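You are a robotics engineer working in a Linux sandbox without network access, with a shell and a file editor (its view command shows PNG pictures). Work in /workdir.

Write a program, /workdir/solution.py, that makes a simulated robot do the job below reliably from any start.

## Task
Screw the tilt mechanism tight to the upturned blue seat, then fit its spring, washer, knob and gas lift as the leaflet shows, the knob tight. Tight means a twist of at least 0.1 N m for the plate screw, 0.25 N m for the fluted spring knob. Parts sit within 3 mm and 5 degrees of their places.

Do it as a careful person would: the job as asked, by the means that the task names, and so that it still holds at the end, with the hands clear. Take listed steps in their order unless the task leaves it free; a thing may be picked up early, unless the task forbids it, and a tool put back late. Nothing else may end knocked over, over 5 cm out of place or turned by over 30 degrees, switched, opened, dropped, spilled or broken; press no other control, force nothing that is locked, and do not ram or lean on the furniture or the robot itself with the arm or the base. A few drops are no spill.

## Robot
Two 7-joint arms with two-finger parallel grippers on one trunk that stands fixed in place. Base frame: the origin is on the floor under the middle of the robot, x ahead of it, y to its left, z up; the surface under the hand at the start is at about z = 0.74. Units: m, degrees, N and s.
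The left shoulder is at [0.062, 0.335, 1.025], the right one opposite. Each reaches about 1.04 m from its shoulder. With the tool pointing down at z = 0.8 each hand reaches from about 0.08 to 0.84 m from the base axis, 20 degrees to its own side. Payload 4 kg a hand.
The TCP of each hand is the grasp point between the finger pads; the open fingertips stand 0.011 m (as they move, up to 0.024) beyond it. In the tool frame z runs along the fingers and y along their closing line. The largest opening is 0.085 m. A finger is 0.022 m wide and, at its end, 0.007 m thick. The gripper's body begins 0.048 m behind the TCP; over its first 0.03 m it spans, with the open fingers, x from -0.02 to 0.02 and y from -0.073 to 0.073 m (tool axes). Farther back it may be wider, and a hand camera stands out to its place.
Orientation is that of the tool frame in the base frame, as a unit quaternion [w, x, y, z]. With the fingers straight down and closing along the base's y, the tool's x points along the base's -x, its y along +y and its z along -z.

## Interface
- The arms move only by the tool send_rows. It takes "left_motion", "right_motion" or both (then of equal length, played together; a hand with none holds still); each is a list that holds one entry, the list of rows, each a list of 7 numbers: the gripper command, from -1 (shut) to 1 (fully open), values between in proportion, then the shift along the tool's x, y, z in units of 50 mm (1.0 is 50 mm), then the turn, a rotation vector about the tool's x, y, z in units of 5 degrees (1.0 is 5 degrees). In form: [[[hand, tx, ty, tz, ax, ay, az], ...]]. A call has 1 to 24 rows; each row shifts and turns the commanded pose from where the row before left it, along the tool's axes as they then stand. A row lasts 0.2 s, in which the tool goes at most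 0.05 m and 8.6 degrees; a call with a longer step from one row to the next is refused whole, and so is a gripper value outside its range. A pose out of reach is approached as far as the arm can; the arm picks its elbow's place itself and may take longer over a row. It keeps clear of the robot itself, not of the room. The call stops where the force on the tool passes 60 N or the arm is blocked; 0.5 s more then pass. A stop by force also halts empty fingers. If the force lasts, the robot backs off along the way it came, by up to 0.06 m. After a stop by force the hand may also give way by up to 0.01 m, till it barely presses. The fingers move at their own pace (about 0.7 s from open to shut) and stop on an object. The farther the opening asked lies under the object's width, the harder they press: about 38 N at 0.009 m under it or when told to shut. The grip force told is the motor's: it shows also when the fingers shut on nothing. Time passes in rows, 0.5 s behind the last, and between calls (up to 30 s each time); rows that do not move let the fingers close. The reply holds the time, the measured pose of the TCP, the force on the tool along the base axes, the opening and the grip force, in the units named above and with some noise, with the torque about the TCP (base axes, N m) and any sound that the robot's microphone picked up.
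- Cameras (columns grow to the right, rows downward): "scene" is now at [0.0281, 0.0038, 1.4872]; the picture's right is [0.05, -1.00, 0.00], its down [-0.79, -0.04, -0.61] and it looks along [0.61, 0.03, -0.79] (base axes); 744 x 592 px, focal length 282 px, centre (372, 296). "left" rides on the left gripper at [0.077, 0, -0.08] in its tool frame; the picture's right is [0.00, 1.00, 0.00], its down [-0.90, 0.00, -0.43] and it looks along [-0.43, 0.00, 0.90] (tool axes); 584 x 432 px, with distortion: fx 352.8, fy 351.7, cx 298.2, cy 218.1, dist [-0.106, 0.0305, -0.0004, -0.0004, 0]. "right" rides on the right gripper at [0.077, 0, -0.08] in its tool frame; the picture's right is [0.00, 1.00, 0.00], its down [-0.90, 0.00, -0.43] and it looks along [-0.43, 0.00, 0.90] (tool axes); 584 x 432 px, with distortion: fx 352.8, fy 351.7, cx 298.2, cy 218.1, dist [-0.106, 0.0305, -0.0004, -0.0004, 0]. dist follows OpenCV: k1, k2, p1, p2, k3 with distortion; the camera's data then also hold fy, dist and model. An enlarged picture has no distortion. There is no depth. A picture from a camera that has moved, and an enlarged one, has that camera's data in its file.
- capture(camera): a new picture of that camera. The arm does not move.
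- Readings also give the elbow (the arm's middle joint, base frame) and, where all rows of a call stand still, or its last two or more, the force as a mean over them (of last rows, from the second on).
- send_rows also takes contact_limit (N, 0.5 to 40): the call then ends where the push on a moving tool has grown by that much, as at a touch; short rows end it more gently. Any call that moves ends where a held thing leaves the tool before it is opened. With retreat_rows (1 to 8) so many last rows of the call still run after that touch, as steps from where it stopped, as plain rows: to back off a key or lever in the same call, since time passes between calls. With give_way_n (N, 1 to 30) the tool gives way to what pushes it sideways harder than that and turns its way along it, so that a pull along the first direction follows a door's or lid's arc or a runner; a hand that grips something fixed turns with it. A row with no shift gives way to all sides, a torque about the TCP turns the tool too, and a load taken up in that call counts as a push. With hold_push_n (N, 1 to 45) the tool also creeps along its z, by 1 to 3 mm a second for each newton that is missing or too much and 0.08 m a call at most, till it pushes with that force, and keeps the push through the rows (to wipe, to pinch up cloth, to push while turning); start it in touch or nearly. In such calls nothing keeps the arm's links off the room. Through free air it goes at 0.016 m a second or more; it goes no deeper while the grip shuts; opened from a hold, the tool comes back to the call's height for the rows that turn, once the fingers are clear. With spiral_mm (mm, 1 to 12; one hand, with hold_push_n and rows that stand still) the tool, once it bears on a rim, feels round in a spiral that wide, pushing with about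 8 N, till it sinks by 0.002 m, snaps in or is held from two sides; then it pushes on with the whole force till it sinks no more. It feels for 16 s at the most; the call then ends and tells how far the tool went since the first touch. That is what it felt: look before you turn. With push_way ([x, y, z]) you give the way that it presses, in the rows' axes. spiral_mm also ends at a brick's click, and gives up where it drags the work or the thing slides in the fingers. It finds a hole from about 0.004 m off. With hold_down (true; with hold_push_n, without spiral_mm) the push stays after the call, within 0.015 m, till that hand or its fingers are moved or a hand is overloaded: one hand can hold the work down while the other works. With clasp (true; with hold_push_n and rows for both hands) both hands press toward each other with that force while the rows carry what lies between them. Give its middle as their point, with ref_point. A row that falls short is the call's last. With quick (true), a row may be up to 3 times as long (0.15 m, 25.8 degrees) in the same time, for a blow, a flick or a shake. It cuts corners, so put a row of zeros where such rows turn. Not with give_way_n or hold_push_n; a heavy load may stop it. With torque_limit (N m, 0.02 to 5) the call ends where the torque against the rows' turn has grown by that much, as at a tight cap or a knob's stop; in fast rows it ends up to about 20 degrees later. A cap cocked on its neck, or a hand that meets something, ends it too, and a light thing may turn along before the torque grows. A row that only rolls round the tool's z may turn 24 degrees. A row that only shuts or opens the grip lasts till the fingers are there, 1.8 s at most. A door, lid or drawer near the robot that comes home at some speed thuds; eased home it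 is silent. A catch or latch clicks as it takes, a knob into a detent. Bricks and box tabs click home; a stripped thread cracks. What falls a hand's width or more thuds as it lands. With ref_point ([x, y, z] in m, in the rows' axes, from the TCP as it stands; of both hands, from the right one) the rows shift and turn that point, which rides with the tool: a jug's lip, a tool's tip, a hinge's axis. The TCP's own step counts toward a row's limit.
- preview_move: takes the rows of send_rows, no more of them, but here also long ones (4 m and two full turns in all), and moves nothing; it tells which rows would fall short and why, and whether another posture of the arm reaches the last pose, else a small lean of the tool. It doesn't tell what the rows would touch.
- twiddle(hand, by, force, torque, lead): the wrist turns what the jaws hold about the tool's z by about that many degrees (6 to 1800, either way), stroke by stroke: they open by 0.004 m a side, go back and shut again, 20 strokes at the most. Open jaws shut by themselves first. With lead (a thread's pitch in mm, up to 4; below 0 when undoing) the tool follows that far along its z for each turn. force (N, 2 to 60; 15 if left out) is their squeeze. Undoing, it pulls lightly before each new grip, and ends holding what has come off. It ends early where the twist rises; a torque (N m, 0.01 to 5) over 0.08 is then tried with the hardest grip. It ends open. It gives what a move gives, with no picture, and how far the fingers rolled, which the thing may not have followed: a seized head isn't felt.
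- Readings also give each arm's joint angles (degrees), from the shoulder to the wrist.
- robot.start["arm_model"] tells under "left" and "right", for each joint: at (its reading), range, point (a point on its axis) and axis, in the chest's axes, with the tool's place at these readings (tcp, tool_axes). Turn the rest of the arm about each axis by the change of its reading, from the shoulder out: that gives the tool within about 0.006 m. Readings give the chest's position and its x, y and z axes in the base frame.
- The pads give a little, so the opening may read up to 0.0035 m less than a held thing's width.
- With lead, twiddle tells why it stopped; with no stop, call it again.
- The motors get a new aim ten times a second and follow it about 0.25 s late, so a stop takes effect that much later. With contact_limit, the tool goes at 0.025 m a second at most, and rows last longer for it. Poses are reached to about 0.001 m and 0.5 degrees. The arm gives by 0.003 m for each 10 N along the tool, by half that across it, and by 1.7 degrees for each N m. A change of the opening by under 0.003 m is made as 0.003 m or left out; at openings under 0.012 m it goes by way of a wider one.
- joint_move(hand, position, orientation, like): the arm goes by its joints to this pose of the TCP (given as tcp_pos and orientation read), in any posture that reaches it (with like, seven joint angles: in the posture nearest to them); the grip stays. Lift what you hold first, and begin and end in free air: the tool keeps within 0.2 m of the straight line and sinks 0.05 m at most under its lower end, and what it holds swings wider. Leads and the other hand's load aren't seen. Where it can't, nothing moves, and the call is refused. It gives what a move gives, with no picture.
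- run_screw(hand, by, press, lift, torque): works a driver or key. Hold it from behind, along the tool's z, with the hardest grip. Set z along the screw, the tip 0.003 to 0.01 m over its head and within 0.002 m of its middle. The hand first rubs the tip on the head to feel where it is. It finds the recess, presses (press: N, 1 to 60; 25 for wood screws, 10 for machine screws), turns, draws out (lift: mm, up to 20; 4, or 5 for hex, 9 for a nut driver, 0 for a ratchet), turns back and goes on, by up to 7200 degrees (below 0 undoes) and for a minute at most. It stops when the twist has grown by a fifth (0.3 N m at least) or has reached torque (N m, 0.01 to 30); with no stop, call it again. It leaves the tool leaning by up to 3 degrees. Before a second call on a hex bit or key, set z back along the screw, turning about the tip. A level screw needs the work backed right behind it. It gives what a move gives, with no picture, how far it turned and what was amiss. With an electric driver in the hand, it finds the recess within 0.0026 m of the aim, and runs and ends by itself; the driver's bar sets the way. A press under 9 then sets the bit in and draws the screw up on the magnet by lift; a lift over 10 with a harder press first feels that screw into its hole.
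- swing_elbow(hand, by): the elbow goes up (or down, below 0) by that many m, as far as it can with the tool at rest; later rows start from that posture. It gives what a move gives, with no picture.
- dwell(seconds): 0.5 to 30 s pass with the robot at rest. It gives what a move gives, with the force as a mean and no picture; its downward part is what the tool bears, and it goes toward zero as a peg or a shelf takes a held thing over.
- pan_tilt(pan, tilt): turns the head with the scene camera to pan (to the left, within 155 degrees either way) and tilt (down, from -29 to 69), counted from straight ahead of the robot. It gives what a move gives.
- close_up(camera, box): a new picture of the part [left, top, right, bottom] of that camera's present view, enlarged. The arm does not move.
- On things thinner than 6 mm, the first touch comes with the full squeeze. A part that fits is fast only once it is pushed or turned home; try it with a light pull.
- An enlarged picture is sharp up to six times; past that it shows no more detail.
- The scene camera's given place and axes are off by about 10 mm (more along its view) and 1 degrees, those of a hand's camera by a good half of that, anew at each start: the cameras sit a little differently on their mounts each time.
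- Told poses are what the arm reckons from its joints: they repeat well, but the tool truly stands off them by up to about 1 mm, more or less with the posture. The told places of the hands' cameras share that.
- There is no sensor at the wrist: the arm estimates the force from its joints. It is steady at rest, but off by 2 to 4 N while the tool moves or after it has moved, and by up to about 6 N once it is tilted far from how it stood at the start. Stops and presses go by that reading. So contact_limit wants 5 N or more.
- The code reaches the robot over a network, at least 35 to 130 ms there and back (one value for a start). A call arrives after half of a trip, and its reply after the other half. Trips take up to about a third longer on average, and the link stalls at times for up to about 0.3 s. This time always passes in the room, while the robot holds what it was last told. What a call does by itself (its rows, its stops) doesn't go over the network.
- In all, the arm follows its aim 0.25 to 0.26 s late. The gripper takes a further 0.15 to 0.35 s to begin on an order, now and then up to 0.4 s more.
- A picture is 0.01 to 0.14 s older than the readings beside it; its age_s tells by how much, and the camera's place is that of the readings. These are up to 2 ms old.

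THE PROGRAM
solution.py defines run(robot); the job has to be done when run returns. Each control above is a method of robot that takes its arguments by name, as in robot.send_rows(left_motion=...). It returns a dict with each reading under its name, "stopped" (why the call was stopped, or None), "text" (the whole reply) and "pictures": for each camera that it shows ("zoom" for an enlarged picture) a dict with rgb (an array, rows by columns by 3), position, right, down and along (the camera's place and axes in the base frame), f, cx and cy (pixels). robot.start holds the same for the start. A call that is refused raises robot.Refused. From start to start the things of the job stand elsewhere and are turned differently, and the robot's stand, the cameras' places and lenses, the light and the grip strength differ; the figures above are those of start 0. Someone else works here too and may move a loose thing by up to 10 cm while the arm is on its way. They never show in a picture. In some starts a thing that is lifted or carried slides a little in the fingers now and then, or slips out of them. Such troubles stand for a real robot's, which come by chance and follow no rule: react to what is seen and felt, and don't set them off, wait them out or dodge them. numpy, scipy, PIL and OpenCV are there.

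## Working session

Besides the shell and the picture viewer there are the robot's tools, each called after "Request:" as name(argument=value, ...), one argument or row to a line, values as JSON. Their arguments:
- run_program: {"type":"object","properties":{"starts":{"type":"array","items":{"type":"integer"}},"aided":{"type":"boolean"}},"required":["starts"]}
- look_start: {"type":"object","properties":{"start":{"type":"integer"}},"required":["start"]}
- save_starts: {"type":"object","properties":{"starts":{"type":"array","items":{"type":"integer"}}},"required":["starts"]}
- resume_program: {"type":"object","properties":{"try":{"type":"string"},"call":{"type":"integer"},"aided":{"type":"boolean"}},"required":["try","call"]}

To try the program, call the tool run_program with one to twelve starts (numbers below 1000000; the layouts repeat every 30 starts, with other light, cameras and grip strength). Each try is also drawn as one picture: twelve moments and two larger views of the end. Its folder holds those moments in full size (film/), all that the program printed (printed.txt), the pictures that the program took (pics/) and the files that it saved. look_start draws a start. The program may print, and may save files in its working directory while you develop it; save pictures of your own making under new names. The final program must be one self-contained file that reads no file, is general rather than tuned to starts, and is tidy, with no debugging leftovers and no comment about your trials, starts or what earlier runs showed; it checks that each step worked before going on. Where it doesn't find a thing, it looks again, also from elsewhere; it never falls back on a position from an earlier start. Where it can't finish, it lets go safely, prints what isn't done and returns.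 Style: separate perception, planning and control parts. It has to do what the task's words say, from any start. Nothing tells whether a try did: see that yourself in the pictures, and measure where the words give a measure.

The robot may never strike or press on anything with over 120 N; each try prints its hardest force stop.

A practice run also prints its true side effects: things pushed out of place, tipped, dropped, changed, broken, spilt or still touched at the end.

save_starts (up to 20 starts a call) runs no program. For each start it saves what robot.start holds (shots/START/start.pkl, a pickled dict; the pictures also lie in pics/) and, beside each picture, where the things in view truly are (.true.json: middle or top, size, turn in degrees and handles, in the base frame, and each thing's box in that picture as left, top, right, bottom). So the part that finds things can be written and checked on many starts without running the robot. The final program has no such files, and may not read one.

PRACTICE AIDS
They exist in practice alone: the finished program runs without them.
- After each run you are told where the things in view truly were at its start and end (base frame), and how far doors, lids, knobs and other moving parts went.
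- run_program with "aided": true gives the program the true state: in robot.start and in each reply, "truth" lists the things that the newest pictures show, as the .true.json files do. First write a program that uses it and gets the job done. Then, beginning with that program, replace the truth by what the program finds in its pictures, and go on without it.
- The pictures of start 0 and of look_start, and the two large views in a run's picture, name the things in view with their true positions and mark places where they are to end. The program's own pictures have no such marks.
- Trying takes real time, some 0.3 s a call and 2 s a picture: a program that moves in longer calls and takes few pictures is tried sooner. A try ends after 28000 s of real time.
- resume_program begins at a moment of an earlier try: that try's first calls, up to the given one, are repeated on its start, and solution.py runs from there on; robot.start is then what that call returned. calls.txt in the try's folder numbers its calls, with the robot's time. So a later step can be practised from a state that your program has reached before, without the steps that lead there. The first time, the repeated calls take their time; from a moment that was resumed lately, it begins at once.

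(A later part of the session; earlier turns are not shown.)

```bash
cd /workdir; cat src/d_control.py; cat src/e_worker.py
```

```text
# ======================================================================================
# Control
# ======================================================================================

ROW_SHIFT, ROW_TURN, MOST_ROWS = 0.05, 5.0, 24
HAND_PICTURE = dict(f=352.0, centre=np.array([298.0, 218.0]), size=np.array([584, 432]))


class Link:
    """The robot together with its newest readings."""

    def __init__(self, robot):
        self.robot = robot
        self.readings = robot.start

    def call(self, control, **arguments):
        try:
            reply = getattr(self.robot, control)(**arguments)
        except self.robot.Refused as refusal:
            raise Failure(f"{control} was refused: {refusal}") from refusal
        if "left_tcp_pos" in reply:
            self.readings = reply
        return reply

    def close_up(self, camera, box):
        return self.call("close_up", camera=camera, box=[int(v) for v in box])["pictures"]["zoom"]

    def overview(self, corners):
        """The scene camera's view of the space between the corners."""
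        picture = self.call("capture", camera="scene")["pictures"]["scene"]
        view = View(picture, camera_pose(picture))
        uv = view.project(corners).clip(0, view.size)
        picture = self.close_up("scene", np.r_[uv.min(0), uv.max(0)])
        return View(picture, camera_pose(picture))


class Arm:
    """One arm with its jaws and its camera."""

    def __init__(self, link, side, model):
        self.link, self.side = link, side
        chest = Pose(link.readings["chest position"], np.array(link.readings["chest axes"]).T)
        self.kinematics = Kinematics(model, chest)
        self.asked = self.opening
        self.mount = MOUNT

    def read(self, name):
        return np.array(self.link.readings[f"{self.side}_{name}"], float)

    @property
    def pose(self):
        axes = Rotation.from_quat(np.roll(self.read("orientation"), -1)).as_matrix()
        return Pose(self.read("tcp_pos"), axes)

    @property
    def posture(self):
        return np.radians(self.read("joint angles"))[None]

    @property
    def opening(self):
        return float(self.read("opening"))

    @property
    def force(self):
        return self.read("contact_force")

    # ---- Moving ----

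    def row(self, step=Pose()):
        jaws = float(np.clip(2 * self.asked / WIDEST - 1, -1, 1))
        return [jaws, *(step.p / ROW_SHIFT).tolist(),
                *(np.degrees(rotvec(step.R)) / ROW_TURN).tolist()]

    def rows(self, poses, pace):
        """Rows along straight lines through the poses, at a share of the top speed."""
        rows, start = [], self.pose
        for goal in poses:
            distance, degrees = start.gap(goal)
            count = int(max(distance / 0.048, degrees / 8.2) / pace) + 1
            marks = [start.toward(goal, k / count) for k in range(count + 1)]
            rows += [self.row(a.inverse() @ b) for a, b in zip(marks, marks[1:])]
            start = goal
        return rows

    def send(self, rows, **options):
        for first in range(0, len(rows), MOST_ROWS):
            motion = {f"{self.side}_motion": [rows[first:first + MOST_ROWS]]}
            reply = self.link.call("send_rows", **motion, **options)
            if reply["stopped"]:
                break
        return reply

    def move(self, *poses, pace=0.8, within=2 * MM, **options):
        """Goes through the poses and ends at rest on the last."""
        borne = self.force[2]
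        for _ in range(3):
            stop = self.send(self.rows(poses, pace) + [self.row()], **options)["stopped"]
            if stop:
                raise Failure(f"the {self.side} arm was stopped: {stop}")
            poses = poses[-1:]
            distance, degrees = self.pose.gap(poses[0])
            if distance < within and degrees < max(0.5, within / MM):
                return
            resting = self.force[2] - borne > 9 and self.pose.p[2] > poses[0].p[2] + MM
            if distance > 0.03 or degrees > 10 or resting:
                break
        if distance > max(within, 2 * MM) or degrees > 2:
            raise Failure(f"the {self.side} arm fell short by {distance / MM:.0f} mm")

    def can_follow(self, poses):
        """Whether the robot itself finds straight moves through the poses within reach."""
        marks = [self.pose, *poses][:MOST_ROWS + 1]
        rows = [self.row(a.inverse() @ b) for a, b in zip(marks, marks[1:])]
        try:
            reply = self.link.call("preview_move", **{f"{self.side}_motion": [rows]})
        except Failure:
            return False
        return "would fall short" not in str(reply)

    def shift(self, offset, **options):
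        self.move(self.pose.shifted(offset), **options)

    def feel(self, offset, limit=6.0, speed=0.01):
        """Creeps by the offset; tells whether a touch ended it."""
        rows = self.rows([self.pose.shifted(offset)], speed * 0.2 / 0.048)
        return bool(self.send(rows, contact_limit=limit)["stopped"])

    def press(self, force, seconds, way=-UP, **options):
        """Pushes with that force along a way given in base axes."""
        return self.send([self.row()] * max(1, round(seconds / 0.2)), hold_push_n=force,
                         push_way=(self.pose.R.T @ way).tolist(), **options)

    def jaws(self, opening):
        self.asked = float(np.clip(opening, 0.0, WIDEST))
        self.send([self.row()])
        return self.opening

    def swing_to(self, pose, posture):
        """Changes the arm's posture; tells whether the robot found a way to do so."""
        quaternion = np.roll(Rotation.from_matrix(pose.R).as_quat(), 1)
        try:
            reply = self.link.call("joint_move", hand=self.side, position=pose.p.tolist(),
                                   orientation=quaternion.tolist(), like=np.degrees(posture).tolist())
        except Failure:
            return False
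        if reply["stopped"]:
            raise Failure(f"the {self.side} arm was stopped: {reply['stopped']}")
        return True

    # ---- Looking ----

    def calibrate(self):
        """Finds where the camera sits from pictures of the pads at known openings."""
        pictures, openings = [], []
        for opening, box in PAD_PICTURES:
            if abs(opening - self.opening) > 2 * MM:
                self.jaws(opening)
            pictures.append(self.link.close_up(self.side, box))
            openings.append(self.opening)
        mount, share = find_mount(pictures, openings)
        if share > 0.55:
            self.mount = mount
        return share > 0.55

    def look(self, point=None, half=0.05):
        """A view of the surroundings of the point, or all that the camera sees."""
        size = HAND_PICTURE["size"]
        middle, reach = size / 2, size / 2
        if point is not None:
            local = (self.pose @ self.mount).inverse()(point)
            scale = HAND_PICTURE["f"] / max(local[2], 0.03)
            reach = size / 2 * np.clip(2 * scale * half / size[1], 1 / 6, 1)
            middle = np.clip(HAND_PICTURE["centre"] + scale * local[:2], reach, size - reach)
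        picture = self.link.close_up(self.side, np.r_[middle - reach, middle + reach].round())
        tool = Pose(self.pose.p, camera_pose(picture).R @ MOUNT.R.T)
        fingers = grown(joined(*finger_shapes(self.opening)), 0.5 * MM)
        return View(picture, tool @ self.mount).without(moved(fingers, tool))


class Worker:
    """An arm that knows the world: it travels, looks at things, takes them and puts them down."""

    HOPS = [radius * MM * heading(a) for radius, step in ((0, 360), (1.7, 60), (3.2, 30))
            for a in range(0, 360, step)]

    def __init__(self, arm, world):
        self.arm, self.world = arm, world
        self.reach = Reach(arm.kinematics)
        self.load = self.grip = self.held = self.source = self.home = None
        self.parked = False

    @property
    def obstacles(self):
        return self.world.obstacles(self.load)

    @property
    def cloud(self):
        return laden_cloud(self.arm.opening, self.load and self.load.kind, self.held)

    @property
    def holding(self):
        return (self.load is not None
                and abs(self.arm.opening - self.grip.width) < 4.2 * MM + 0.08 * self.grip.width)

    # ---- Travelling ----

    def travel(self, goal, then=()):
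        """Goes round all obstacles to the goal, in a posture that suits the poses to follow."""
        self.parked = False
        if self._go(goal, then):
            return
        tall = self.load is not None and self.load.kind in HOLDERS
        for height, poses in itertools.product((1.19, 1.11)[not tall:], (then, then[:1], ())):
            high = self.reach.transit(goal, height)
            for route in routes(self.obstacles, self.cloud, high, goal):
                postures = self.reach.postures_for([high, *route, *poses], self.arm.posture)
                if postures:
                    self._rise(height)
                    if self._swing(high, postures) and self._go(goal, (), strict=False):
                        return
        raise Failure(f"the {self.arm.side} arm finds no way")

    def _go(self, goal, then, strict=True):
        arm, pace = self.arm, 0.6 if self.load else 0.85
        for route in routes(self.obstacles, self.cloud, arm.pose, goal):
            easy = not strict or self.reach.follows(arm.posture, [arm.pose, *route, *then])
            if easy and arm.can_follow(route) and (not then or arm.can_follow([*route, *then])):
                for leg in (route[:1], route[1:-1], route[-1:]):
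                    if any(np.array(arm.pose.gap(leg[-1])) > (MM, 0.5)):
                        arm.move(*leg, pace=pace)
                return True
        return False

    def _rise(self, height):
        pose = self.arm.pose
        goals = [self.reach.transit(pose, height), Pose(level(pose.p, height), pose.R),
                 self.reach.transit(straightened(pose), height)]
        if pose.p[2] > height - 0.02 or any(self._go(goal, (), strict=False) for goal in goals):
            return
        for _ in range(3):
            pose = self.arm.pose
            self.arm.send(self.arm.rows([Pose(level(pose.p, height), pose.R)], 0.5), contact_limit=20)
        if self.arm.pose.p[2] < 1.03:
            raise Failure(f"the {self.arm.side} arm cannot rise")

    def _swing(self, pose, postures):
        """Takes up one of the postures, by way of others if need be; tells whether it did."""
        halts = self.reach.halts(self.arm.pose, self.arm.posture)
        while not any(self.arm.swing_to(pose, posture) for posture in postures):
            if not any(self.arm.swing_to(*halt) for halt in halts):
                return False
        return True

    def spread(self, opening):
        """Sets the empty jaws, rising first where they lack the room for it."""
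        pose, before = self.arm.pose, self.arm.opening
        if abs(opening - before) < 3 * MM:
            return
        clouds = [laden_cloud(width) for width in np.linspace(before, opening, 5)[1:]]
        for rise in np.arange(0, 0.3, 0.02) if opening > before else [0]:
            if all(room(self.obstacles, cloud, pose.shifted(rise * UP)) > 0.012 for cloud in clouds):
                break
        if rise:
            self.travel(pose.shifted(rise * UP))
        self.arm.jaws(opening)

    def park(self):
        if not self.parked:
            side = np.sign(self.arm.kinematics.shoulder[1])
            self.travel(Pose([0.40, 0.47 * side, 1.14], tool_axes(180, -10)))
            self.parked = True

    # ---- Looking ----

    def survey(self, point, distance, offsets, shots, pitches=(-25, -10, -40, 5), subject=None):
        """Views from a few stands round a point; shots lists the (point, half) to take at each."""
        if not self.load:
            self.spread(WIDEST)
        poses = self.reach.stands(self.obstacles, self.world.obstacles(self.load, subject), self.cloud,
                                  self.arm.mount, point, 0.025 if subject else 0.01, distance, offsets, pitches)
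        self.travel(poses[0], poses[1:])
        return self._shoot(poses, shots)

    def _shoot(self, poses, shots):
        views = []
        for pose in poses:
            if self.arm.pose.gap(pose)[0] > 2 * MM:
                self.arm.move(pose, pace=0.6)
            views += [self.arm.look(*shot) for shot in shots]
        return views

    def _glimpses(self, point, radius, tool):
        carried = joined(*finger_shapes(self.arm.opening), self._burden)
        points = point + np.array(circle(radius, 1.5 * MM, 6))
        return self.reach.glimpses(self.obstacles, self.cloud, self.arm.mount, carried, points, tool)

    @property
    def _burden(self):
        return moved(grown(self.load.kind.shape, MM), self.held)

    def glimpse(self, point, radius, tool, then=()):
        """Two views of a place from near a tool pose, with the fingers and their load left out."""
        poses = self._glimpses(point, radius, tool)
        self.travel([*poses, tool][0], [*poses[1:], tool, *then])
        views = self._shoot(poses, [(point, radius + 0.022)])
        return [view.without(moved(self._burden, pose)) for view, pose in zip(views, poses)]

    def side_for(self, foot, mouth, radius):
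        """The tool pose that has the load's foot at a place, from a side that shows the mouth."""
        rise = (mouth[2] + 0.016 - foot[2]) * UP

        def direct(tool):
            return any(self.reach.follows(self.arm.posture, [self.arm.pose, *route, tool])
                       for route in routes(self.obstacles, self.cloud, self.arm.pose, tool.shifted(rise)))

        return plan_turn(self.reach, self.obstacles, self.grip, turned_round(Pose(foot)), rise[2] + 0.012,
                         [lambda tool: self._glimpses(mouth, radius, tool.shifted(rise)), direct])

    def check_load(self):
        """Looks how the load now sits in the fingers."""
        kind, tool = self.load.kind, self.arm.pose
        if not self.holding:
            raise Failure(f"the {kind.name} has left the fingers")
        pose = tool @ self.held
        middle = level([0, 0], min(self.grip.pivot[2], kind.length) / 2)
        view = self.arm.look(pose(middle), middle[2] + kind.width / 2 + 0.008)
        pose, merit = find_held(view, kind, pose, self.grip.pivot)
        if merit > 0.2:
            self.held = tool.inverse() @ pose

    # ---- Taking and leaving ----

    def take(self, thing, grip, tool):
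        """Closes in from where the hand stands, and grips."""
        arm = self.arm
        thing.sure = False
        thing.failed.append(grip)
        self.grip = grip
        arm.jaws(grip.opening)
        way = tool.p - arm.pose.p
        if norm(way) > 0.03:
            arm.move(tool.shifted(-0.025 * unit(way)), pace=0.4)
        arm.move(tool.shifted(-0.012 * unit(way)), pace=0.3, within=0.5 * MM)
        if arm.feel(tool.p - arm.pose.p, 9, 0.02) and arm.pose.gap(tool)[0] > 3 * MM:
            raise Failure(f"something is in the way of the fingers at the {thing.kind.name}")
        arm.jaws(max(grip.width - 0.014, 0))
        self.load, self.source, self.home = thing, arm.pose, (tool @ grip.tool.inverse()).p
        self.held = Pose(arm.pose.inverse()(tool.p) * [1, 0, 1]) @ grip.tool.inverse()
        if not self.holding:
            raise Failure(f"the {thing.kind.name} was missed")

    def tool_for(self, foot):
        """The tool pose near the present one that has the load upright with its foot there."""
        return Pose(foot, (self.arm.pose @ self.held).levelled().R) @ self.held.inverse()

    @property
    def foot(self):
        return (self.arm.pose @ self.held).p

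    def lower(self, z, speed=0.012):
        """Lowers the load's foot to a height, or till it rests; returns the height reached."""
        for limit, share in ((5.0, 1.0), (6.0, 0.5)):
            way = (z - self.foot[2]) * UP
            if way[2] > -MM or not self.arm.feel(way, limit, share * speed):
                break
        if not self.holding:
            raise Failure(f"the {self.load.kind.name} has left the fingers")
        return self.foot[2]

    def insert(self, mouth, depth, enough, hops, speed=0.008):
        """Taps for a way in round the mouth; tells whether the foot went in far enough."""
        clear = mouth[2] + 2.5 * MM
        for hop in hops:
            if self.foot[2] < clear - MM:
                self.arm.shift((clear - self.foot[2]) * UP, pace=0.2)
            self.arm.move(self.tool_for(level(mouth + hop, clear)), pace=0.25, within=0.6 * MM)
            self.arm.feel((mouth[2] - 0.008 - self.foot[2]) * UP, 5.0, 0.004)
            if self.foot[2] > mouth[2] + 1.2 * MM:
                self.arm.feel((mouth[2] - 0.008 - self.foot[2]) * UP, 5.0, 0.004)
            if self.foot[2] < mouth[2] - 0.005 and self.lower(mouth[2] - depth, speed) < mouth[2] - enough:
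                return True
            clear = np.clip(self.foot[2] + 2.0 * MM, clear, mouth[2] + 0.006)
        self.arm.shift((mouth[2] + 0.012 - self.foot[2]) * UP, pace=0.2)
        return False

    def clear_depth(self, mouth, least, most):
        """How deep under the mouth the load's foot may go before the hand meets anything."""
        cloud, tool = laden_cloud(self.grip.opening), self.tool_for(mouth)
        depths = np.arange(least, most + 0.5 * MM, MM)
        blocked = [room(self.obstacles, cloud, tool.shifted(-depth * UP)) < MM for depth in depths[1:]]
        return depths[(blocked + [True]).index(True)]

    def set_upright(self, screw, foot):
        """Centres a leaning screw's head over its foot between the jaws."""
        grip = Grip([0, 0, 21.6], tool_axes(0, 0), 3.0, 11, play=17)
        poses = [Pose(foot, turn(UP, bearing(screw.pose.p - foot) + a)) for a in (90, -90, 65, -65, 115, -115)]
        tool = plan_turn(self.reach, self.world.obstacles(screw), grip, poses, 0.035)
        self.spread(grip.opening)
        self.travel(tool.shifted(0.03 * UP), [tool])
        self.grip = grip
        self.arm.move(tool.shifted(0.012 * UP), pace=0.3, within=0.5 * MM)
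        self.arm.feel(-0.012 * UP, 7)
        self.arm.jaws(grip.width + 2.5 * MM)
        self.release()

    def drive(self, head):
        """Presses the driver's bit into a screw's head; tells whether the clutch has clicked."""
        arm = self.arm
        self.travel(self.tool_for(head + 0.012 * UP))
        arm.move(self.tool_for(head + 0.003 * UP), pace=0.25, within=0.5 * MM)
        arm.feel(-0.007 * UP, 5, 0.006)
        heights, clicked = [self.foot[2]], False
        while not clicked and (len(heights) < 4 or heights[-4] - heights[-1] > 0.6 * MM):
            clicked = "click" in arm.press(15, 2)["text"]
            heights.append(self.foot[2])
        eased = arm.pose.turned(turn(UP, 4), self.foot).shifted(0.006 * UP)
        clicked |= "click" in arm.send(arm.rows([eased], 0.2))["text"]
        arm.shift(0.02 * UP, pace=0.2, within=0.012)
        return clicked

    def wind(self, grip, stroke, travel):
        """Turns the knob stroke by stroke, following it down; tells whether it came to a firm stop."""
        arm, turned, stops = self.arm, 0.0, 0
        self.spread(grip.opening)
        self.travel(stroke[0].shifted(0.04 * UP), stroke)
        self.grip = grip
        while stops < 2 and turned < (travel / KNOB_PITCH + 2) * 360:
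            poses = [tool.shifted(-min(turned / 360 * KNOB_PITCH, travel) * UP) for tool in stroke]
            arm.move(poses[0], pace=0.4, within=MM)
            if abs(arm.jaws(grip.width - 0.009) - grip.width) > 0.006:
                break
            stopped = arm.send(arm.rows(poses[1:], 0.15 if stops else 0.7), torque_limit=0.5)["stopped"]
            gained = -twist(poses[0], arm.pose) % 360 if stopped else 30 * (len(poses) - 1)
            turned += gained
            stops = (stops + 1 if gained < 25 else 1) if stopped else 0
            arm.jaws(grip.opening)
            arm.move(*poses[int(gained // 30)::-1], pace=1.0)
        self.release()
        return stops == 2

    def release(self):
        """Opens the jaws and draws the hand off."""
        if self.load:
            self.load.pose = self.arm.pose @ self.held
        self.load = None
        self.arm.jaws(self.grip.opening)
        tall = self.grip in (DRIVER_GRIP, LIFT_GRIP)
        away = -0.07 * unit(level(self.arm.pose.axis, 0)) + 0.02 * UP if tall else 0.035 * UP
        self.arm.shift(away, pace=0.35, within=5 * MM)

    def set_down(self, tool, marks=None):
        """Carries the load to a tool pose, lowers it till it rests, and lets go.

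        With marks, points of the load, it is lifted and lowered till they are in their places.
        """
        goal = tool @ self.held
        self.travel(tool.shifted(0.012 * UP), [tool])
        for rise in [0.012] if marks is None else [0.004] * 8:
            self.arm.move(tool.shifted(rise * UP), pace=0.3, within=0.4 * MM)
            self.lower(goal.p[2] - 0.003, 1.5 * rise)
            if marks is not None:
                misses = ((self.arm.pose @ self.held)(marks) - goal(marks)) * [1, 1, 0]
                if norm(misses).max() < 0.5 * MM:
                    break
                tool = tool.shifted(-0.5 * misses.mean(0))
        self.release()

    def put_back(self):
        """Returns the driver or the gas lift to its holder."""
        kind, depth = self.load.kind, HOLDERS[self.load.kind]
        self.travel(self.source.shifted((depth + 0.021) * UP), [self.source])
        self.check_load()
        if not self.insert(self.home + depth * UP, depth + 0.003, depth - 0.009, self.HOPS):
            raise Failure(f"the {kind.name} does not go back into its holder")
        self.release()

    def let_go(self):
        """Lowers whatever is held till it rests, and draws the hand off."""
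        if self.holding:
            tool = self.arm.pose
            if self.foot[2] > 0.95:
                over_source = Pose(level(self.source.p, tool.p[2]), tool.R)
                self.arm.send(self.arm.rows([over_source], 0.5), contact_limit=15)
            self.lower(TABLE, 0.025)
        if self.load or self.grip and room(self.world.obstacles(), self.cloud, self.arm.pose) < 0.01:
            self.release()

    def recover(self):
        """After a mishap: a tall thing stays in the hand, any other goes back where it lay."""
        try:
            if self.holding:
                self.arm.shift(0.02 * UP, pace=0.3, within=5 * MM)
            if self.holding and self.load.kind not in HOLDERS:
                self.set_down(self.source)
        except Failure as failure:
            print(f"While drawing back: {failure}.")
        if not (self.holding and self.load.kind in HOLDERS):
            self.let_go()
```

```bash
cd /workdir; cat src/f_job.py
```

```text
# ======================================================================================
# The job
# ======================================================================================

BOARD_TOP, SEAT_TOP = TABLE + 0.009, TABLE + 0.055
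# For each kind, the least score by colour worth a closer look, and the least evidence of edges.
CONVINCING = {SCREW: (0.3, 0.23), SPRING: (0.3, 0.45), WASHER: (0.2, 0.55), KNOB: (0.4, 0.45)}
# Heights in the mechanism's frame at which the feet of the parts come to rest on the stud.
ON_STUD = {SPRING: 0.028, WASHER: 0.0695, KNOB: 0.0835}
SCREW_LOOSE, SCREW_TIGHT, KNOB_TIGHT, LIFT_HOME = -0.012, -0.017, 0.076, 0.028


class Job:
    """The steps of the leaflet, each of which checks its own result."""

    def __init__(self, robot):
        self.link, self.world = Link(robot), World()
        self.workers = {side: Worker(Arm(self.link, side, robot.start["arm_model"][side]), self.world)
                        for side in ("left", "right")}
        self.reaches = {side: worker.reach for side, worker in self.workers.items()}
        self.seat = self.mechanism = self.board = self.driver = self.lift = None
        self.tray = self.bare_seat = None
        self.screws, self.tight, self.last_seen = {}, set(), {}

    def use(self, side):
        """That arm's worker, with the other arm out of the way."""
        for other, worker in self.workers.items():
            if other != side:
                worker.park()
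        return self.workers[side]

    def nearest(self, point):
        def effort(worker):
            return norm(point - worker.arm.kinematics.shoulder) + 0.1 * worker.parked + worker.holding
        return self.use(min(self.workers.values(), key=effort).arm.side)

    def insist(self, step, *arguments, times=5):
        """Does a step, and does it again after each mishap."""
        for left in reversed(range(times)):
            try:
                return step(*arguments)
            except Failure as failure:
                print(f"Mishap: {failure}.")
                for worker in self.workers.values():
                    worker.recover()
                if not left:
                    raise

    # ---- Getting to know the table ----

    def get_ready(self):
        for worker in self.workers.values():
            calibrated = worker.arm.calibrate()
            worker.arm.jaws(WIDEST)
            worker.park()
            if not (calibrated or worker.arm.calibrate()):
                raise Failure(f"the {worker.arm.side} camera does not show the fingers")

    def look_round(self):
        view = self.link.overview(np.array(lattice((0.42, 0.95), (-0.6, 0.68), (TABLE, 1.0))))
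        self.world.things.clear()

        def spot(kind, centre, half_y, yaws=(0,)):
            places = grid(centre, 0.24, half_y, 0.006)
            pose, score = likely_poses([view], kind, places, [turn(UP, yaw) for yaw in yaws])[0]
            if score < 0.35:
                raise Failure(f"the {kind.name} is not to be seen")
            return self.world.add(kind, pose)

        self.seat = spot(SEAT, np.array([0.68, 0.05, SEAT_TOP]), 0.4)
        left, right = (level(self.seat.pose.p + side * 0.4 * Y, BOARD_TOP) for side in (1, -1))
        self.mechanism = spot(MECHANISM, left, 0.24, range(-30, 31, 10))
        self.lift = spot(GAS_LIFT, left, 0.24)
        self.board = spot(PARTS_BOARD, right, 0.24, (-8, 0, 8))
        self.driver = spot(DRIVER, right - 0.003 * UP, 0.24)

    def locate(self, side, thing, distance, yaw, outline=None, **options):
        """Finds one of the large things from above or in front, and again if it was far off."""
        kind, worker = thing.kind, self.use(side)
        for half, enough in ((0.07, 0.56), (0.07, 0.52), (0.13, 0.48), (0.07, 0.42)):
            views = worker.survey(thing.middle, distance, [(0.05, 0.02), (-0.05, 0.02)], [()],
                                  subject=thing, **options)
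            pose, merit = find_level(views, kind, thing.pose, half, yaw, outline)
            if merit > 0.42:
                shift, thing.pose = norm(pose.p - thing.pose.p), pose
                if shift < 0.05 and merit > enough:
                    thing.sure = True
                    return
            else:
                distance += 0.04
        raise Failure(f"the {kind.name} was not found")

    def locate_standing(self, side, thing):
        self.locate(side, thing, 0.28, 10 * (thing.kind is DRIVER),
                    above(thing.kind, HOLDERS[thing.kind] + 0.002), pitches=(40, 30, 20))
        if thing.pose.p[2] < SEAT_TOP:
            self.world.surround(thing)

    def map_table(self):
        rough = self.seat.pose.p
        self.locate("left", self.seat, 0.35, 10)
        for thing in self.world.things[1:]:
            thing.pose = thing.pose.shifted(self.seat.pose.p - rough)
        self.locate_standing("left", self.lift)
        self.locate("left", self.mechanism, 0.33, 20)
        self.locate_standing("right", self.driver)
        self.locate("right", self.board, 0.3, 15)
        self.world.surround(self.seat)
        self.world.surround(self.mechanism)
        self.tray = self.mechanism.pose

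    # ---- The small parts ----

    def loose(self, kind):
        return [thing for thing in self.world.all(kind) if not thing.fitted]

    def examine(self, kind, point, slack=0.008):
        """Looks closely for a small thing near a point and notes it in the world."""
        size = kind.radius + slack
        spread = 0.04 + kind.radius
        for share in (1.0, 0.6, 0.3):
            try:
                views = self.nearest(point).survey(
                    point, 0.13 + 2.5 * kind.radius, share * spread * np.array([[1, -0.2], [0, 1], [-1, -0.2]]),
                    [(point, size + 0.01)])
                break
            except Failure:
                continue
        else:
            return
        views = [view.without(self.world.screens(decoys=False)) for view in views]
        holes = self.board.pose(RACK_HOLES) if kind is SCREW else ()
        pose, merit = find_round(views, kind, point, [slack, slack, 0.012], self.world.ground, holes)
        known = [norm(pose(kind.middle) - thing.middle) for thing in self.world.all(kind)]
        if merit > CONVINCING[kind][1] and min(known, default=1.0) > 0.005:
            self.world.add(kind, pose).sure = True

    def search(self, wanted, near, farthest):
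        """Scans the table outward from a point till all that is wanted has been found."""
        stands = grid(near, 0.42, 1.1, 0.14).reshape(-1, 3)
        local = self.seat.pose.inverse()(stands)
        stands = stands[(np.abs(local[:, 0] + 0.04) < 0.2) & (np.abs(local[:, 1] + 0.05) < 0.6)]
        tried = {kind: [] for kind in wanted}
        for stand in sorted(stands[norm(stands - near) < farthest], key=lambda s: norm(s - near)):
            if all(len(self.loose(kind)) >= count for kind, count in wanted.items()):
                return
            stand[2] = min(self.world.ground(stand), SEAT_TOP)
            tiles = [(stand + [x, y, 0], 0.056) for x, y, _ in lattice((-0.045, 0.045), (-0.06, 0.06), [0])]
            try:
                views = self.nearest(stand).survey(stand + 0.02 * UP, 0.23, [(0, 0.015)], tiles)
            except Failure:
                continue
            places = grid(stand, 0.09, 0.12, 0.003)
            places[..., 2] = self.world.ground(places)
            for kind in sorted(wanted, key=lambda kind: -kind.radius):
                views = [view.without(self.world.screens()) for view in views]
                for point in self.sightings(views, kind, places):
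                    others = joined(*(t.shape for t in self.world.things if t.kind in LOOSE_PARTS))
                    if (len(self.loose(kind)) < wanted[kind] and distance(others, point) > 0.004
                            and all(norm(point - other) > 0.008 for other in tried[kind])):
                        tried[kind].append(point)
                        self.examine(kind, point)

    @staticmethod
    def sightings(views, kind, places):
        lowered = places - (kind is SCREW) * 0.007 * UP
        found = likely_poses(views, kind, lowered, [np.eye(3)], 3 * LOOSE_PARTS[kind])
        return [pose(kind.middle) for pose, score in found if score > CONVINCING[kind][0]]

    def at_hand(self, kind):
        """The loose things of a kind, looked for anew where they may have moved."""
        for thing in self.loose(kind):
            if not thing.sure:
                self.world.things.remove(thing)
                self.last_seen[kind], before = thing.middle, self.loose(kind)
                self.examine(kind, level(thing.middle, self.world.ground(thing.middle) + kind.width / 2))
                if self.loose(kind) == before:
                    self.search({kind: len(before) + 1}, self.last_seen[kind], 0.22)
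                for found in self.loose(kind)[len(before):]:
                    found.failed, found.moves = thing.failed, thing.moves
        if not self.loose(kind):
            self.search({kind: 1}, self.last_seen.get(kind, self.board.pose.p), 1.2)
        if not self.loose(kind):
            raise Failure(f"no {kind.name} was found")
        return self.loose(kind)

    def pick(self, plan):
        """Takes a small thing as planned, after a last look whether it is still there."""
        worker, thing = self.use(plan.side), plan.thing
        worker.spread(max(plan.grip.opening, 0.04))
        worker.travel(plan.take.shifted(0.035 * UP), [plan.take])
        view = worker.arm.look(thing.middle, thing.kind.radius + 0.015)
        pose, merit = find_near([view], thing.kind.outline, thing.pose, [3, 3, 0.5], 0.8)
        if None not in thing.failed and (merit < 0.2 or norm(pose.p - thing.pose.p) > 3.5 * MM):
            thing.sure = False
            thing.failed.append(None)
            raise Failure(f"the {thing.kind.name} is not where it was")
        worker.take(thing, plan.grip, plan.take)
        worker.arm.shift(0.02 * UP, pace=0.25)
        return worker

    def fetch(self, kind, goal, rise):
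        """Has one of the arms hold a thing ready for the goal; returns its worker and its plan."""
        for _ in range(8):
            things = self.at_hand(kind)
            in_the_way = [thing for thing in things if norm(thing.middle - goal.p) < 0.035]
            plan, final = plan_fitting(self.reaches, self.world, in_the_way or things, goal, rise)
            worker = self.pick(plan)
            if final:
                return worker, plan
            worker.set_down(plan.leave)
            plan.thing.failed.clear()
            plan.thing.moves += 1
        raise Failure(f"the {kind.name} does not come to lie well")

    def fit_into(self, worker, tool, mouth, radius, find, depth, enough):
        """Brings the load's foot into, or over, something of the mechanism whose mouth is given."""
        tool = self.mechanism.pose.inverse() @ tool
        for hops in (worker.HOPS[:1], worker.HOPS[:7], worker.HOPS[:7], worker.HOPS):
            self.track()
            self.use(worker.arm.side)
            mechanism = self.mechanism.pose
            hover = (mechanism @ tool).shifted((mouth[2] + 0.014 - (tool @ worker.held).p[2]) * UP)
            views = worker.glimpse(mechanism(mouth), radius, hover, [mechanism @ tool])
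            pose, merit = find(views, mechanism)
            if merit > 0.3:
                self.note_shift(pose.p - mechanism.p)
            elif len(hops) == 1:
                self.mechanism.sure = False
                continue
            target = (pose if merit > 0.3 else mechanism)(mouth)
            worker.check_load()
            goal = worker.tool_for(target - enough * UP)
            if room(worker.obstacles, laden_cloud(worker.grip.width), goal) < -2 * MM:
                raise Failure(f"the {worker.load.kind.name} has turned in the fingers")
            worker.travel(worker.tool_for(target + 0.012 * UP), [goal])
            if worker.insert(target, worker.clear_depth(target, enough + 3 * MM, depth), enough, hops):
                return
        raise Failure(f"the {worker.load.kind.name} does not go in")

    # ---- The mechanism ----

    def over_holes(self, thing):
        """Views from straight over the two near holes of the seat or the mechanism."""
        worker = self.use("right" if self.workers["left"].load is self.lift else "left")
        return [view.without(joined(*(grown(screw.shape, 4 * MM) for screw in self.screws.values())))
                for hole in thing.pose(HOLES[2:])
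                for view in worker.survey(hole, 0.17, [(0, 0)], [(hole, 0.03)], (-25, -35, -15), thing)]

    def measure(self, thing, *outlines):
        """Measures the seat or the mechanism closely; returns the views."""
        views = self.over_holes(thing)
        pose, merit = find_flat(views, thing.pose, *outlines)
        thing.sure = merit > 0.4
        if not thing.sure:
            raise Failure(f"the {thing.kind.name} is not where it was")
        thing.pose = pose
        return views

    def note_shift(self, offset):
        """Takes note that some part of the work was seen off its place."""
        if norm(offset[:2]) > 3.5 * MM:
            self.world.shift_work(Pose(level(offset, 0)))
            self.mechanism.sure = False

    def track(self):
        """Measures the work anew if it may have slid."""
        mechanism = self.mechanism
        if not mechanism.sure:
            pose, merit = find_flat(self.over_holes(mechanism), mechanism.pose, plate_edges)
            if merit < 0.35:
                views = self.nearest(mechanism.middle).survey(
                    mechanism.middle, 0.33, [(0.05, 0.02), (-0.05, 0.02)], [()], subject=mechanism)
                pose, merit = find_level(views, MECHANISM, mechanism.pose, 0.11, 15, by_colour=False)
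            if merit < 0.35:
                raise Failure("the seat is not where it was")
            self.world.shift_work(pose @ mechanism.pose.inverse())
            mechanism.sure = True

    def carry_mechanism(self, goal):
        worker, mechanism = self.use("left"), self.mechanism
        grip = min(MECHANISM_GRIPS, key=lambda g: g.cost + worker.reach.strain(self.seat.pose @ g.tool))
        take, leave = mechanism.pose @ grip.tool, goal @ grip.tool
        worker.travel(take.shifted(0.09 * UP), [take, leave.shifted(0.03 * UP), leave])
        _, merit = find_near([worker.arm.look()], MECHANISM.outline, mechanism.pose, [4, 4, 0], 1.2)
        if merit < 0.3:
            mechanism.sure = False
            raise Failure("the tilt mechanism is not where it was")
        worker.take(mechanism, grip, take)
        worker.arm.shift(0.012 * UP, pace=0.15, within=5 * MM)
        worker.set_down(goal @ worker.held.inverse(), HOLES)
        mechanism.pose = Pose(level(mechanism.pose.p, goal.p[2]), turn(UP, mechanism.pose.yaw))

    def seat_under(self, views):
        """Finds the seat with the mechanism on it; tells whether that could be done."""
        pose = self.bare_seat and find_weave(*self.bare_seat, views, self.mechanism.pose)
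        self.seat.pose, self.seat.sure = pose or self.seat.pose, bool(pose)
        return self.seat.sure

    def mount_mechanism(self):
        """Sets the mechanism on the seat, again and again till its holes lie over the seat's."""
        mechanism, seat, aim = self.mechanism, self.seat, Pose()
        if not mechanism.sure:
            mechanism.pose = Pose(level(mechanism.pose.p, max(BOARD_TOP, height_at(
                seat.shape, mechanism.pose.p))), turn(UP, mechanism.pose.yaw))
            self.locate("left", mechanism, 0.33, 40)
        for tolerance in (0.8, 0.8, 0.9, 1.0, 1.0, 1.1, 1.2, 1.3, 1.3):
            on_seat = mechanism.pose.p[2] > SEAT_TOP - 0.01
            if not on_seat:
                if not seat.sure:
                    self.locate("left", seat, 0.35, 10)
                self.bare_seat = self.measure(seat, insert_edges), seat.pose
            views = self.measure(mechanism, plate_edges, all_hole_edges)
            if on_seat and not self.seat_under(views):
                self.carry_mechanism(self.tray)
                continue
            miss = seat.pose.inverse() @ mechanism.pose
            worst = norm(miss(HOLES) - HOLES).max()
            if worst < tolerance * MM:
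                mechanism.fitted = seat.fitted = True
                return
            if worst < 3 * MM:
                aim = aim @ Pose().toward(miss.inverse(), 0.5)
            self.carry_mechanism(seat.pose @ aim)
        raise Failure("the mechanism's holes do not meet the seat's")

    # ---- The screws ----

    def over_screw(self, index, spread):
        head = self.mechanism.pose(HOLES[index] + 0.008 * UP)
        return self.nearest(head).survey(head, 0.15, [(spread, 0), (-spread, 0)], [(head, 0.027)],
                                         subject=self.screws[index])

    def screw_height(self, views, index):
        """How high a screw's tip is over the seat (None if unseen) and how far its head is aside."""
        plate, merit = find_hole(views, self.mechanism.pose, HOLES[index], empty=False)
        if merit < 0.35:
            plate = self.mechanism.pose
        feet = [pose(HOLES[index] + SCREW_LOOSE * UP) for pose in (plate, self.mechanism.pose)]
        pose, merit = find_near(views, head_edges, Pose(feet[0]), [8, 8, 9], 0.9)
        askew = min(norm((pose.p - foot)[:2]) for foot in feet)
        if askew > 2.8 * MM or norm((pose.p - feet[1])[:2]) > 3.5 * MM:
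            self.note_shift(plate.p - self.mechanism.pose.p)
        if merit < 0.5 or askew > 6 * MM:
            return None, askew
        self.screws[index].pose = pose
        return pose.p[2] - plate.p[2], askew

    def screw_stands(self, index):
        """Whether the screw stands in its hole; one that does not is a loose part again."""
        screw = self.screws[index]
        for spread in (0.035, 0.025, 0.045):
            self.track()
            height, askew = self.screw_height(self.over_screw(index, spread), index)
            screw.fitted = height is not None and height < SCREW_LOOSE + 0.006
            if screw.fitted and askew < 2.8 * MM or not screw.fitted and spread < 0.03:
                break
            if screw.fitted and self.mechanism.sure:
                foot = self.mechanism.pose(HOLES[index] + height * UP)
                self.nearest(foot).set_upright(screw, foot)
        if not screw.fitted:
            self.screws.pop(index).sure = False
        return screw.fitted

    def place_screw(self, index):
        self.track()
        hole = HOLES[index]
        worker, plan = self.fetch(SCREW, Pose(self.mechanism.pose(hole - 0.004 * UP)), 0.022)
        bore = level(self.mechanism.pose.inverse()(self.seat.pose(hole)), PLATE_THICKNESS)
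        self.fit_into(worker, plan.leave, bore, 0.005, functools.partial(find_hole, hole=hole),
                      0.014, 0.0055)
        worker.release()
        self.screws[index] = plan.thing
        if not self.screw_stands(index):
            raise Failure("the screw does not stand in its hole")

    def take_standing(self, side, thing, grip, turns):
        """Has an arm hold the driver or the gas lift, drawn out of its holder from the side."""
        worker = self.use(side)
        if worker.holding:
            return worker
        self.locate_standing(side, thing)
        poses = [thing.pose @ Pose(R=turn(UP, a)) for a in turns]
        tool = plan_turn(worker.reach, self.world.obstacles(thing), grip, poses, 0.08)
        worker.spread(grip.opening)
        worker.travel(tool.shifted(-0.07 * unit(level(tool.axis, 0))), [tool, tool.shifted(0.1 * UP)])
        outline = above(thing.kind, 0.066)
        _, merit = find_near([worker.arm.look()], outline, thing.pose, [5, 5, 0.5], 1.5)
        if merit < 0.42:
            raise Failure(f"the {thing.kind.name} is not where it was")
        worker.take(thing, grip, tool)
        worker.arm.shift(0.08 * UP, pace=0.25, within=5 * MM)
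        return worker

    def drive_screw(self, index):
        screw, clicked = self.screws[index], False
        for hop in [0 * UP] * 3 + Worker.HOPS[1:7]:
            self.track()
            worker = self.take_standing("right", self.driver, DRIVER_GRIP, [0])
            head = screw.pose(SCREW.length * UP)
            tool = worker.side_for(head, head, 0.008)
            hover = tool.shifted(0.016 * UP)
            height, _ = self.screw_height(worker.glimpse(head, 0.008, hover, [tool]), index)
            if height is None:
                if not self.screw_stands(index):
                    return
                height = screw.pose.p[2] - self.mechanism.pose.p[2]
                self.use("right").travel(hover, [tool])
            if clicked and height < SCREW_TIGHT + 2.2 * MM:
                return self.tight.add(index)
            worker.check_load()
            clicked = worker.drive(screw.pose(SCREW.length * UP) + 0.7 * hop)
        raise Failure("the driver does not tighten the screw")

    def return_driver(self):
        if self.workers["right"].holding:
            self.use("right").put_back()

    def fasten_mechanism(self):
        for _ in range(3):
            for index in (3, 0, 1, 2):
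                if index not in self.screws:
                    self.insist(self.place_screw, index, times=8)
            for index in (0, 3, 1, 2):
                if index not in self.tight:
                    self.insist(self.drive_screw, index, times=3)
            self.insist(self.return_driver, times=3)
            if len(self.tight) == len(HOLES):
                return
        raise Failure("the screws do not stay in their holes")

    # ---- Spring, washer, knob and gas lift ----

    def proud(self, thing, foot):
        """By how much a part on the mechanism is seen to stand higher than it should."""
        kind, goal = thing.kind, Pose(self.mechanism.pose(foot))
        middle = goal(kind.middle)
        views = self.nearest(middle).survey(middle, 0.15 + 1.5 * kind.radius, [(0.05, 0), (-0.05, 0)],
                                            [(middle, kind.radius + 0.02)], (15, 30, 0, 40, -15), thing)
        pose, merit = find_near(views, kind.outline, goal, [7, 7, 12], 1.2)
        thing.sure = merit > 0.35
        thing.pose = pose if thing.sure else goal
        return pose.p[2] - goal.p[2] if thing.sure else np.inf

    def put_on_stud(self, kind):
        self.track()
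        foot = level(STUD_TOP, ON_STUD[kind])
        depth = STUD_TOP[2] - foot[2]
        worker, plan = self.fetch(kind, Pose(self.mechanism.pose(foot)), depth + 0.014)
        self.fit_into(worker, plan.leave, STUD_TOP, 0.004, find_stud, depth + 0.004, depth - 0.005)
        worker.release()
        if self.proud(plan.thing, foot) > 0.004:
            raise Failure(f"the {kind.name} has not gone down the stud")
        plan.thing.fitted = True

    def tighten_knob(self):
        self.track()
        knob = self.world.all(KNOB)[0]
        for _ in range(4):
            side, grip, stroke = plan_stroke(self.reaches, self.world.obstacles(knob), knob.pose.p)
            travel = knob.pose.p[2] - self.mechanism.pose.p[2] - KNOB_TIGHT
            firm = self.use(side).wind(grip, stroke, max(travel, 0))
            if self.proud(knob, level(STUD_TOP, KNOB_TIGHT)) < 2.5 * MM and firm:
                return
        raise Failure("the knob does not come tight")

    def fit_lift(self):
        self.track()
        worker = self.take_standing("left", self.lift, LIFT_GRIP, range(-45, 46, 15))
        foot = level(SOCKET_TOP, LIFT_HOME)
        tool = worker.side_for(self.mechanism.pose(foot), self.mechanism.pose(SOCKET_TOP), 0.016)
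        self.fit_into(worker, tool, SOCKET_TOP, 0.016, find_socket, 0.033, 0.022)
        worker.arm.press(25, 2)
        worker.release()
        if self.proud(self.lift, foot) > 0.006:
            raise Failure("the gas lift has not gone home")
        self.lift.fitted = True

    def steps(self):
        insist = self.insist
        return [
            ("finding the parts", lambda: [insist(step, times=3) for step in (
                self.get_ready, self.look_round, self.map_table)]),
            ("putting the mechanism on the seat", lambda: insist(self.mount_mechanism)),
            ("finding the small parts", lambda: insist(self.search, LOOSE_PARTS, self.board.pose.p, 0.3)),
            ("screwing the mechanism tight", self.fasten_mechanism),
            ("fitting the spring", lambda: insist(self.put_on_stud, SPRING)),
            ("fitting the washer", lambda: insist(self.put_on_stud, WASHER)),
            ("fitting the knob", lambda: insist(self.put_on_stud, KNOB)),
            ("tightening the knob", lambda: insist(self.tighten_knob, times=3)),
            ("fitting the gas lift", lambda: insist(self.fit_lift))]

    def stand_clear(self):
        for worker in self.workers.values():
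            actions = [worker.recover, worker.let_go, worker.park]
            if worker.holding and worker.load.kind in HOLDERS:
                actions.insert(1, worker.put_back)
            for action in actions:
                try:
                    action()
                except Failure as failure:
                    print(f"While drawing back: {failure}.")


def run(robot):
    job = Job(robot)
    steps = job.steps()
    try:
        while steps:
            steps[0][1]()
            print(f"Done: {steps.pop(0)[0]}.")
    except Failure as failure:
        print(f"Gave up: {failure}. Not done: {'; '.join(name for name, _ in steps)}.")
    finally:
        job.stand_clear()
```

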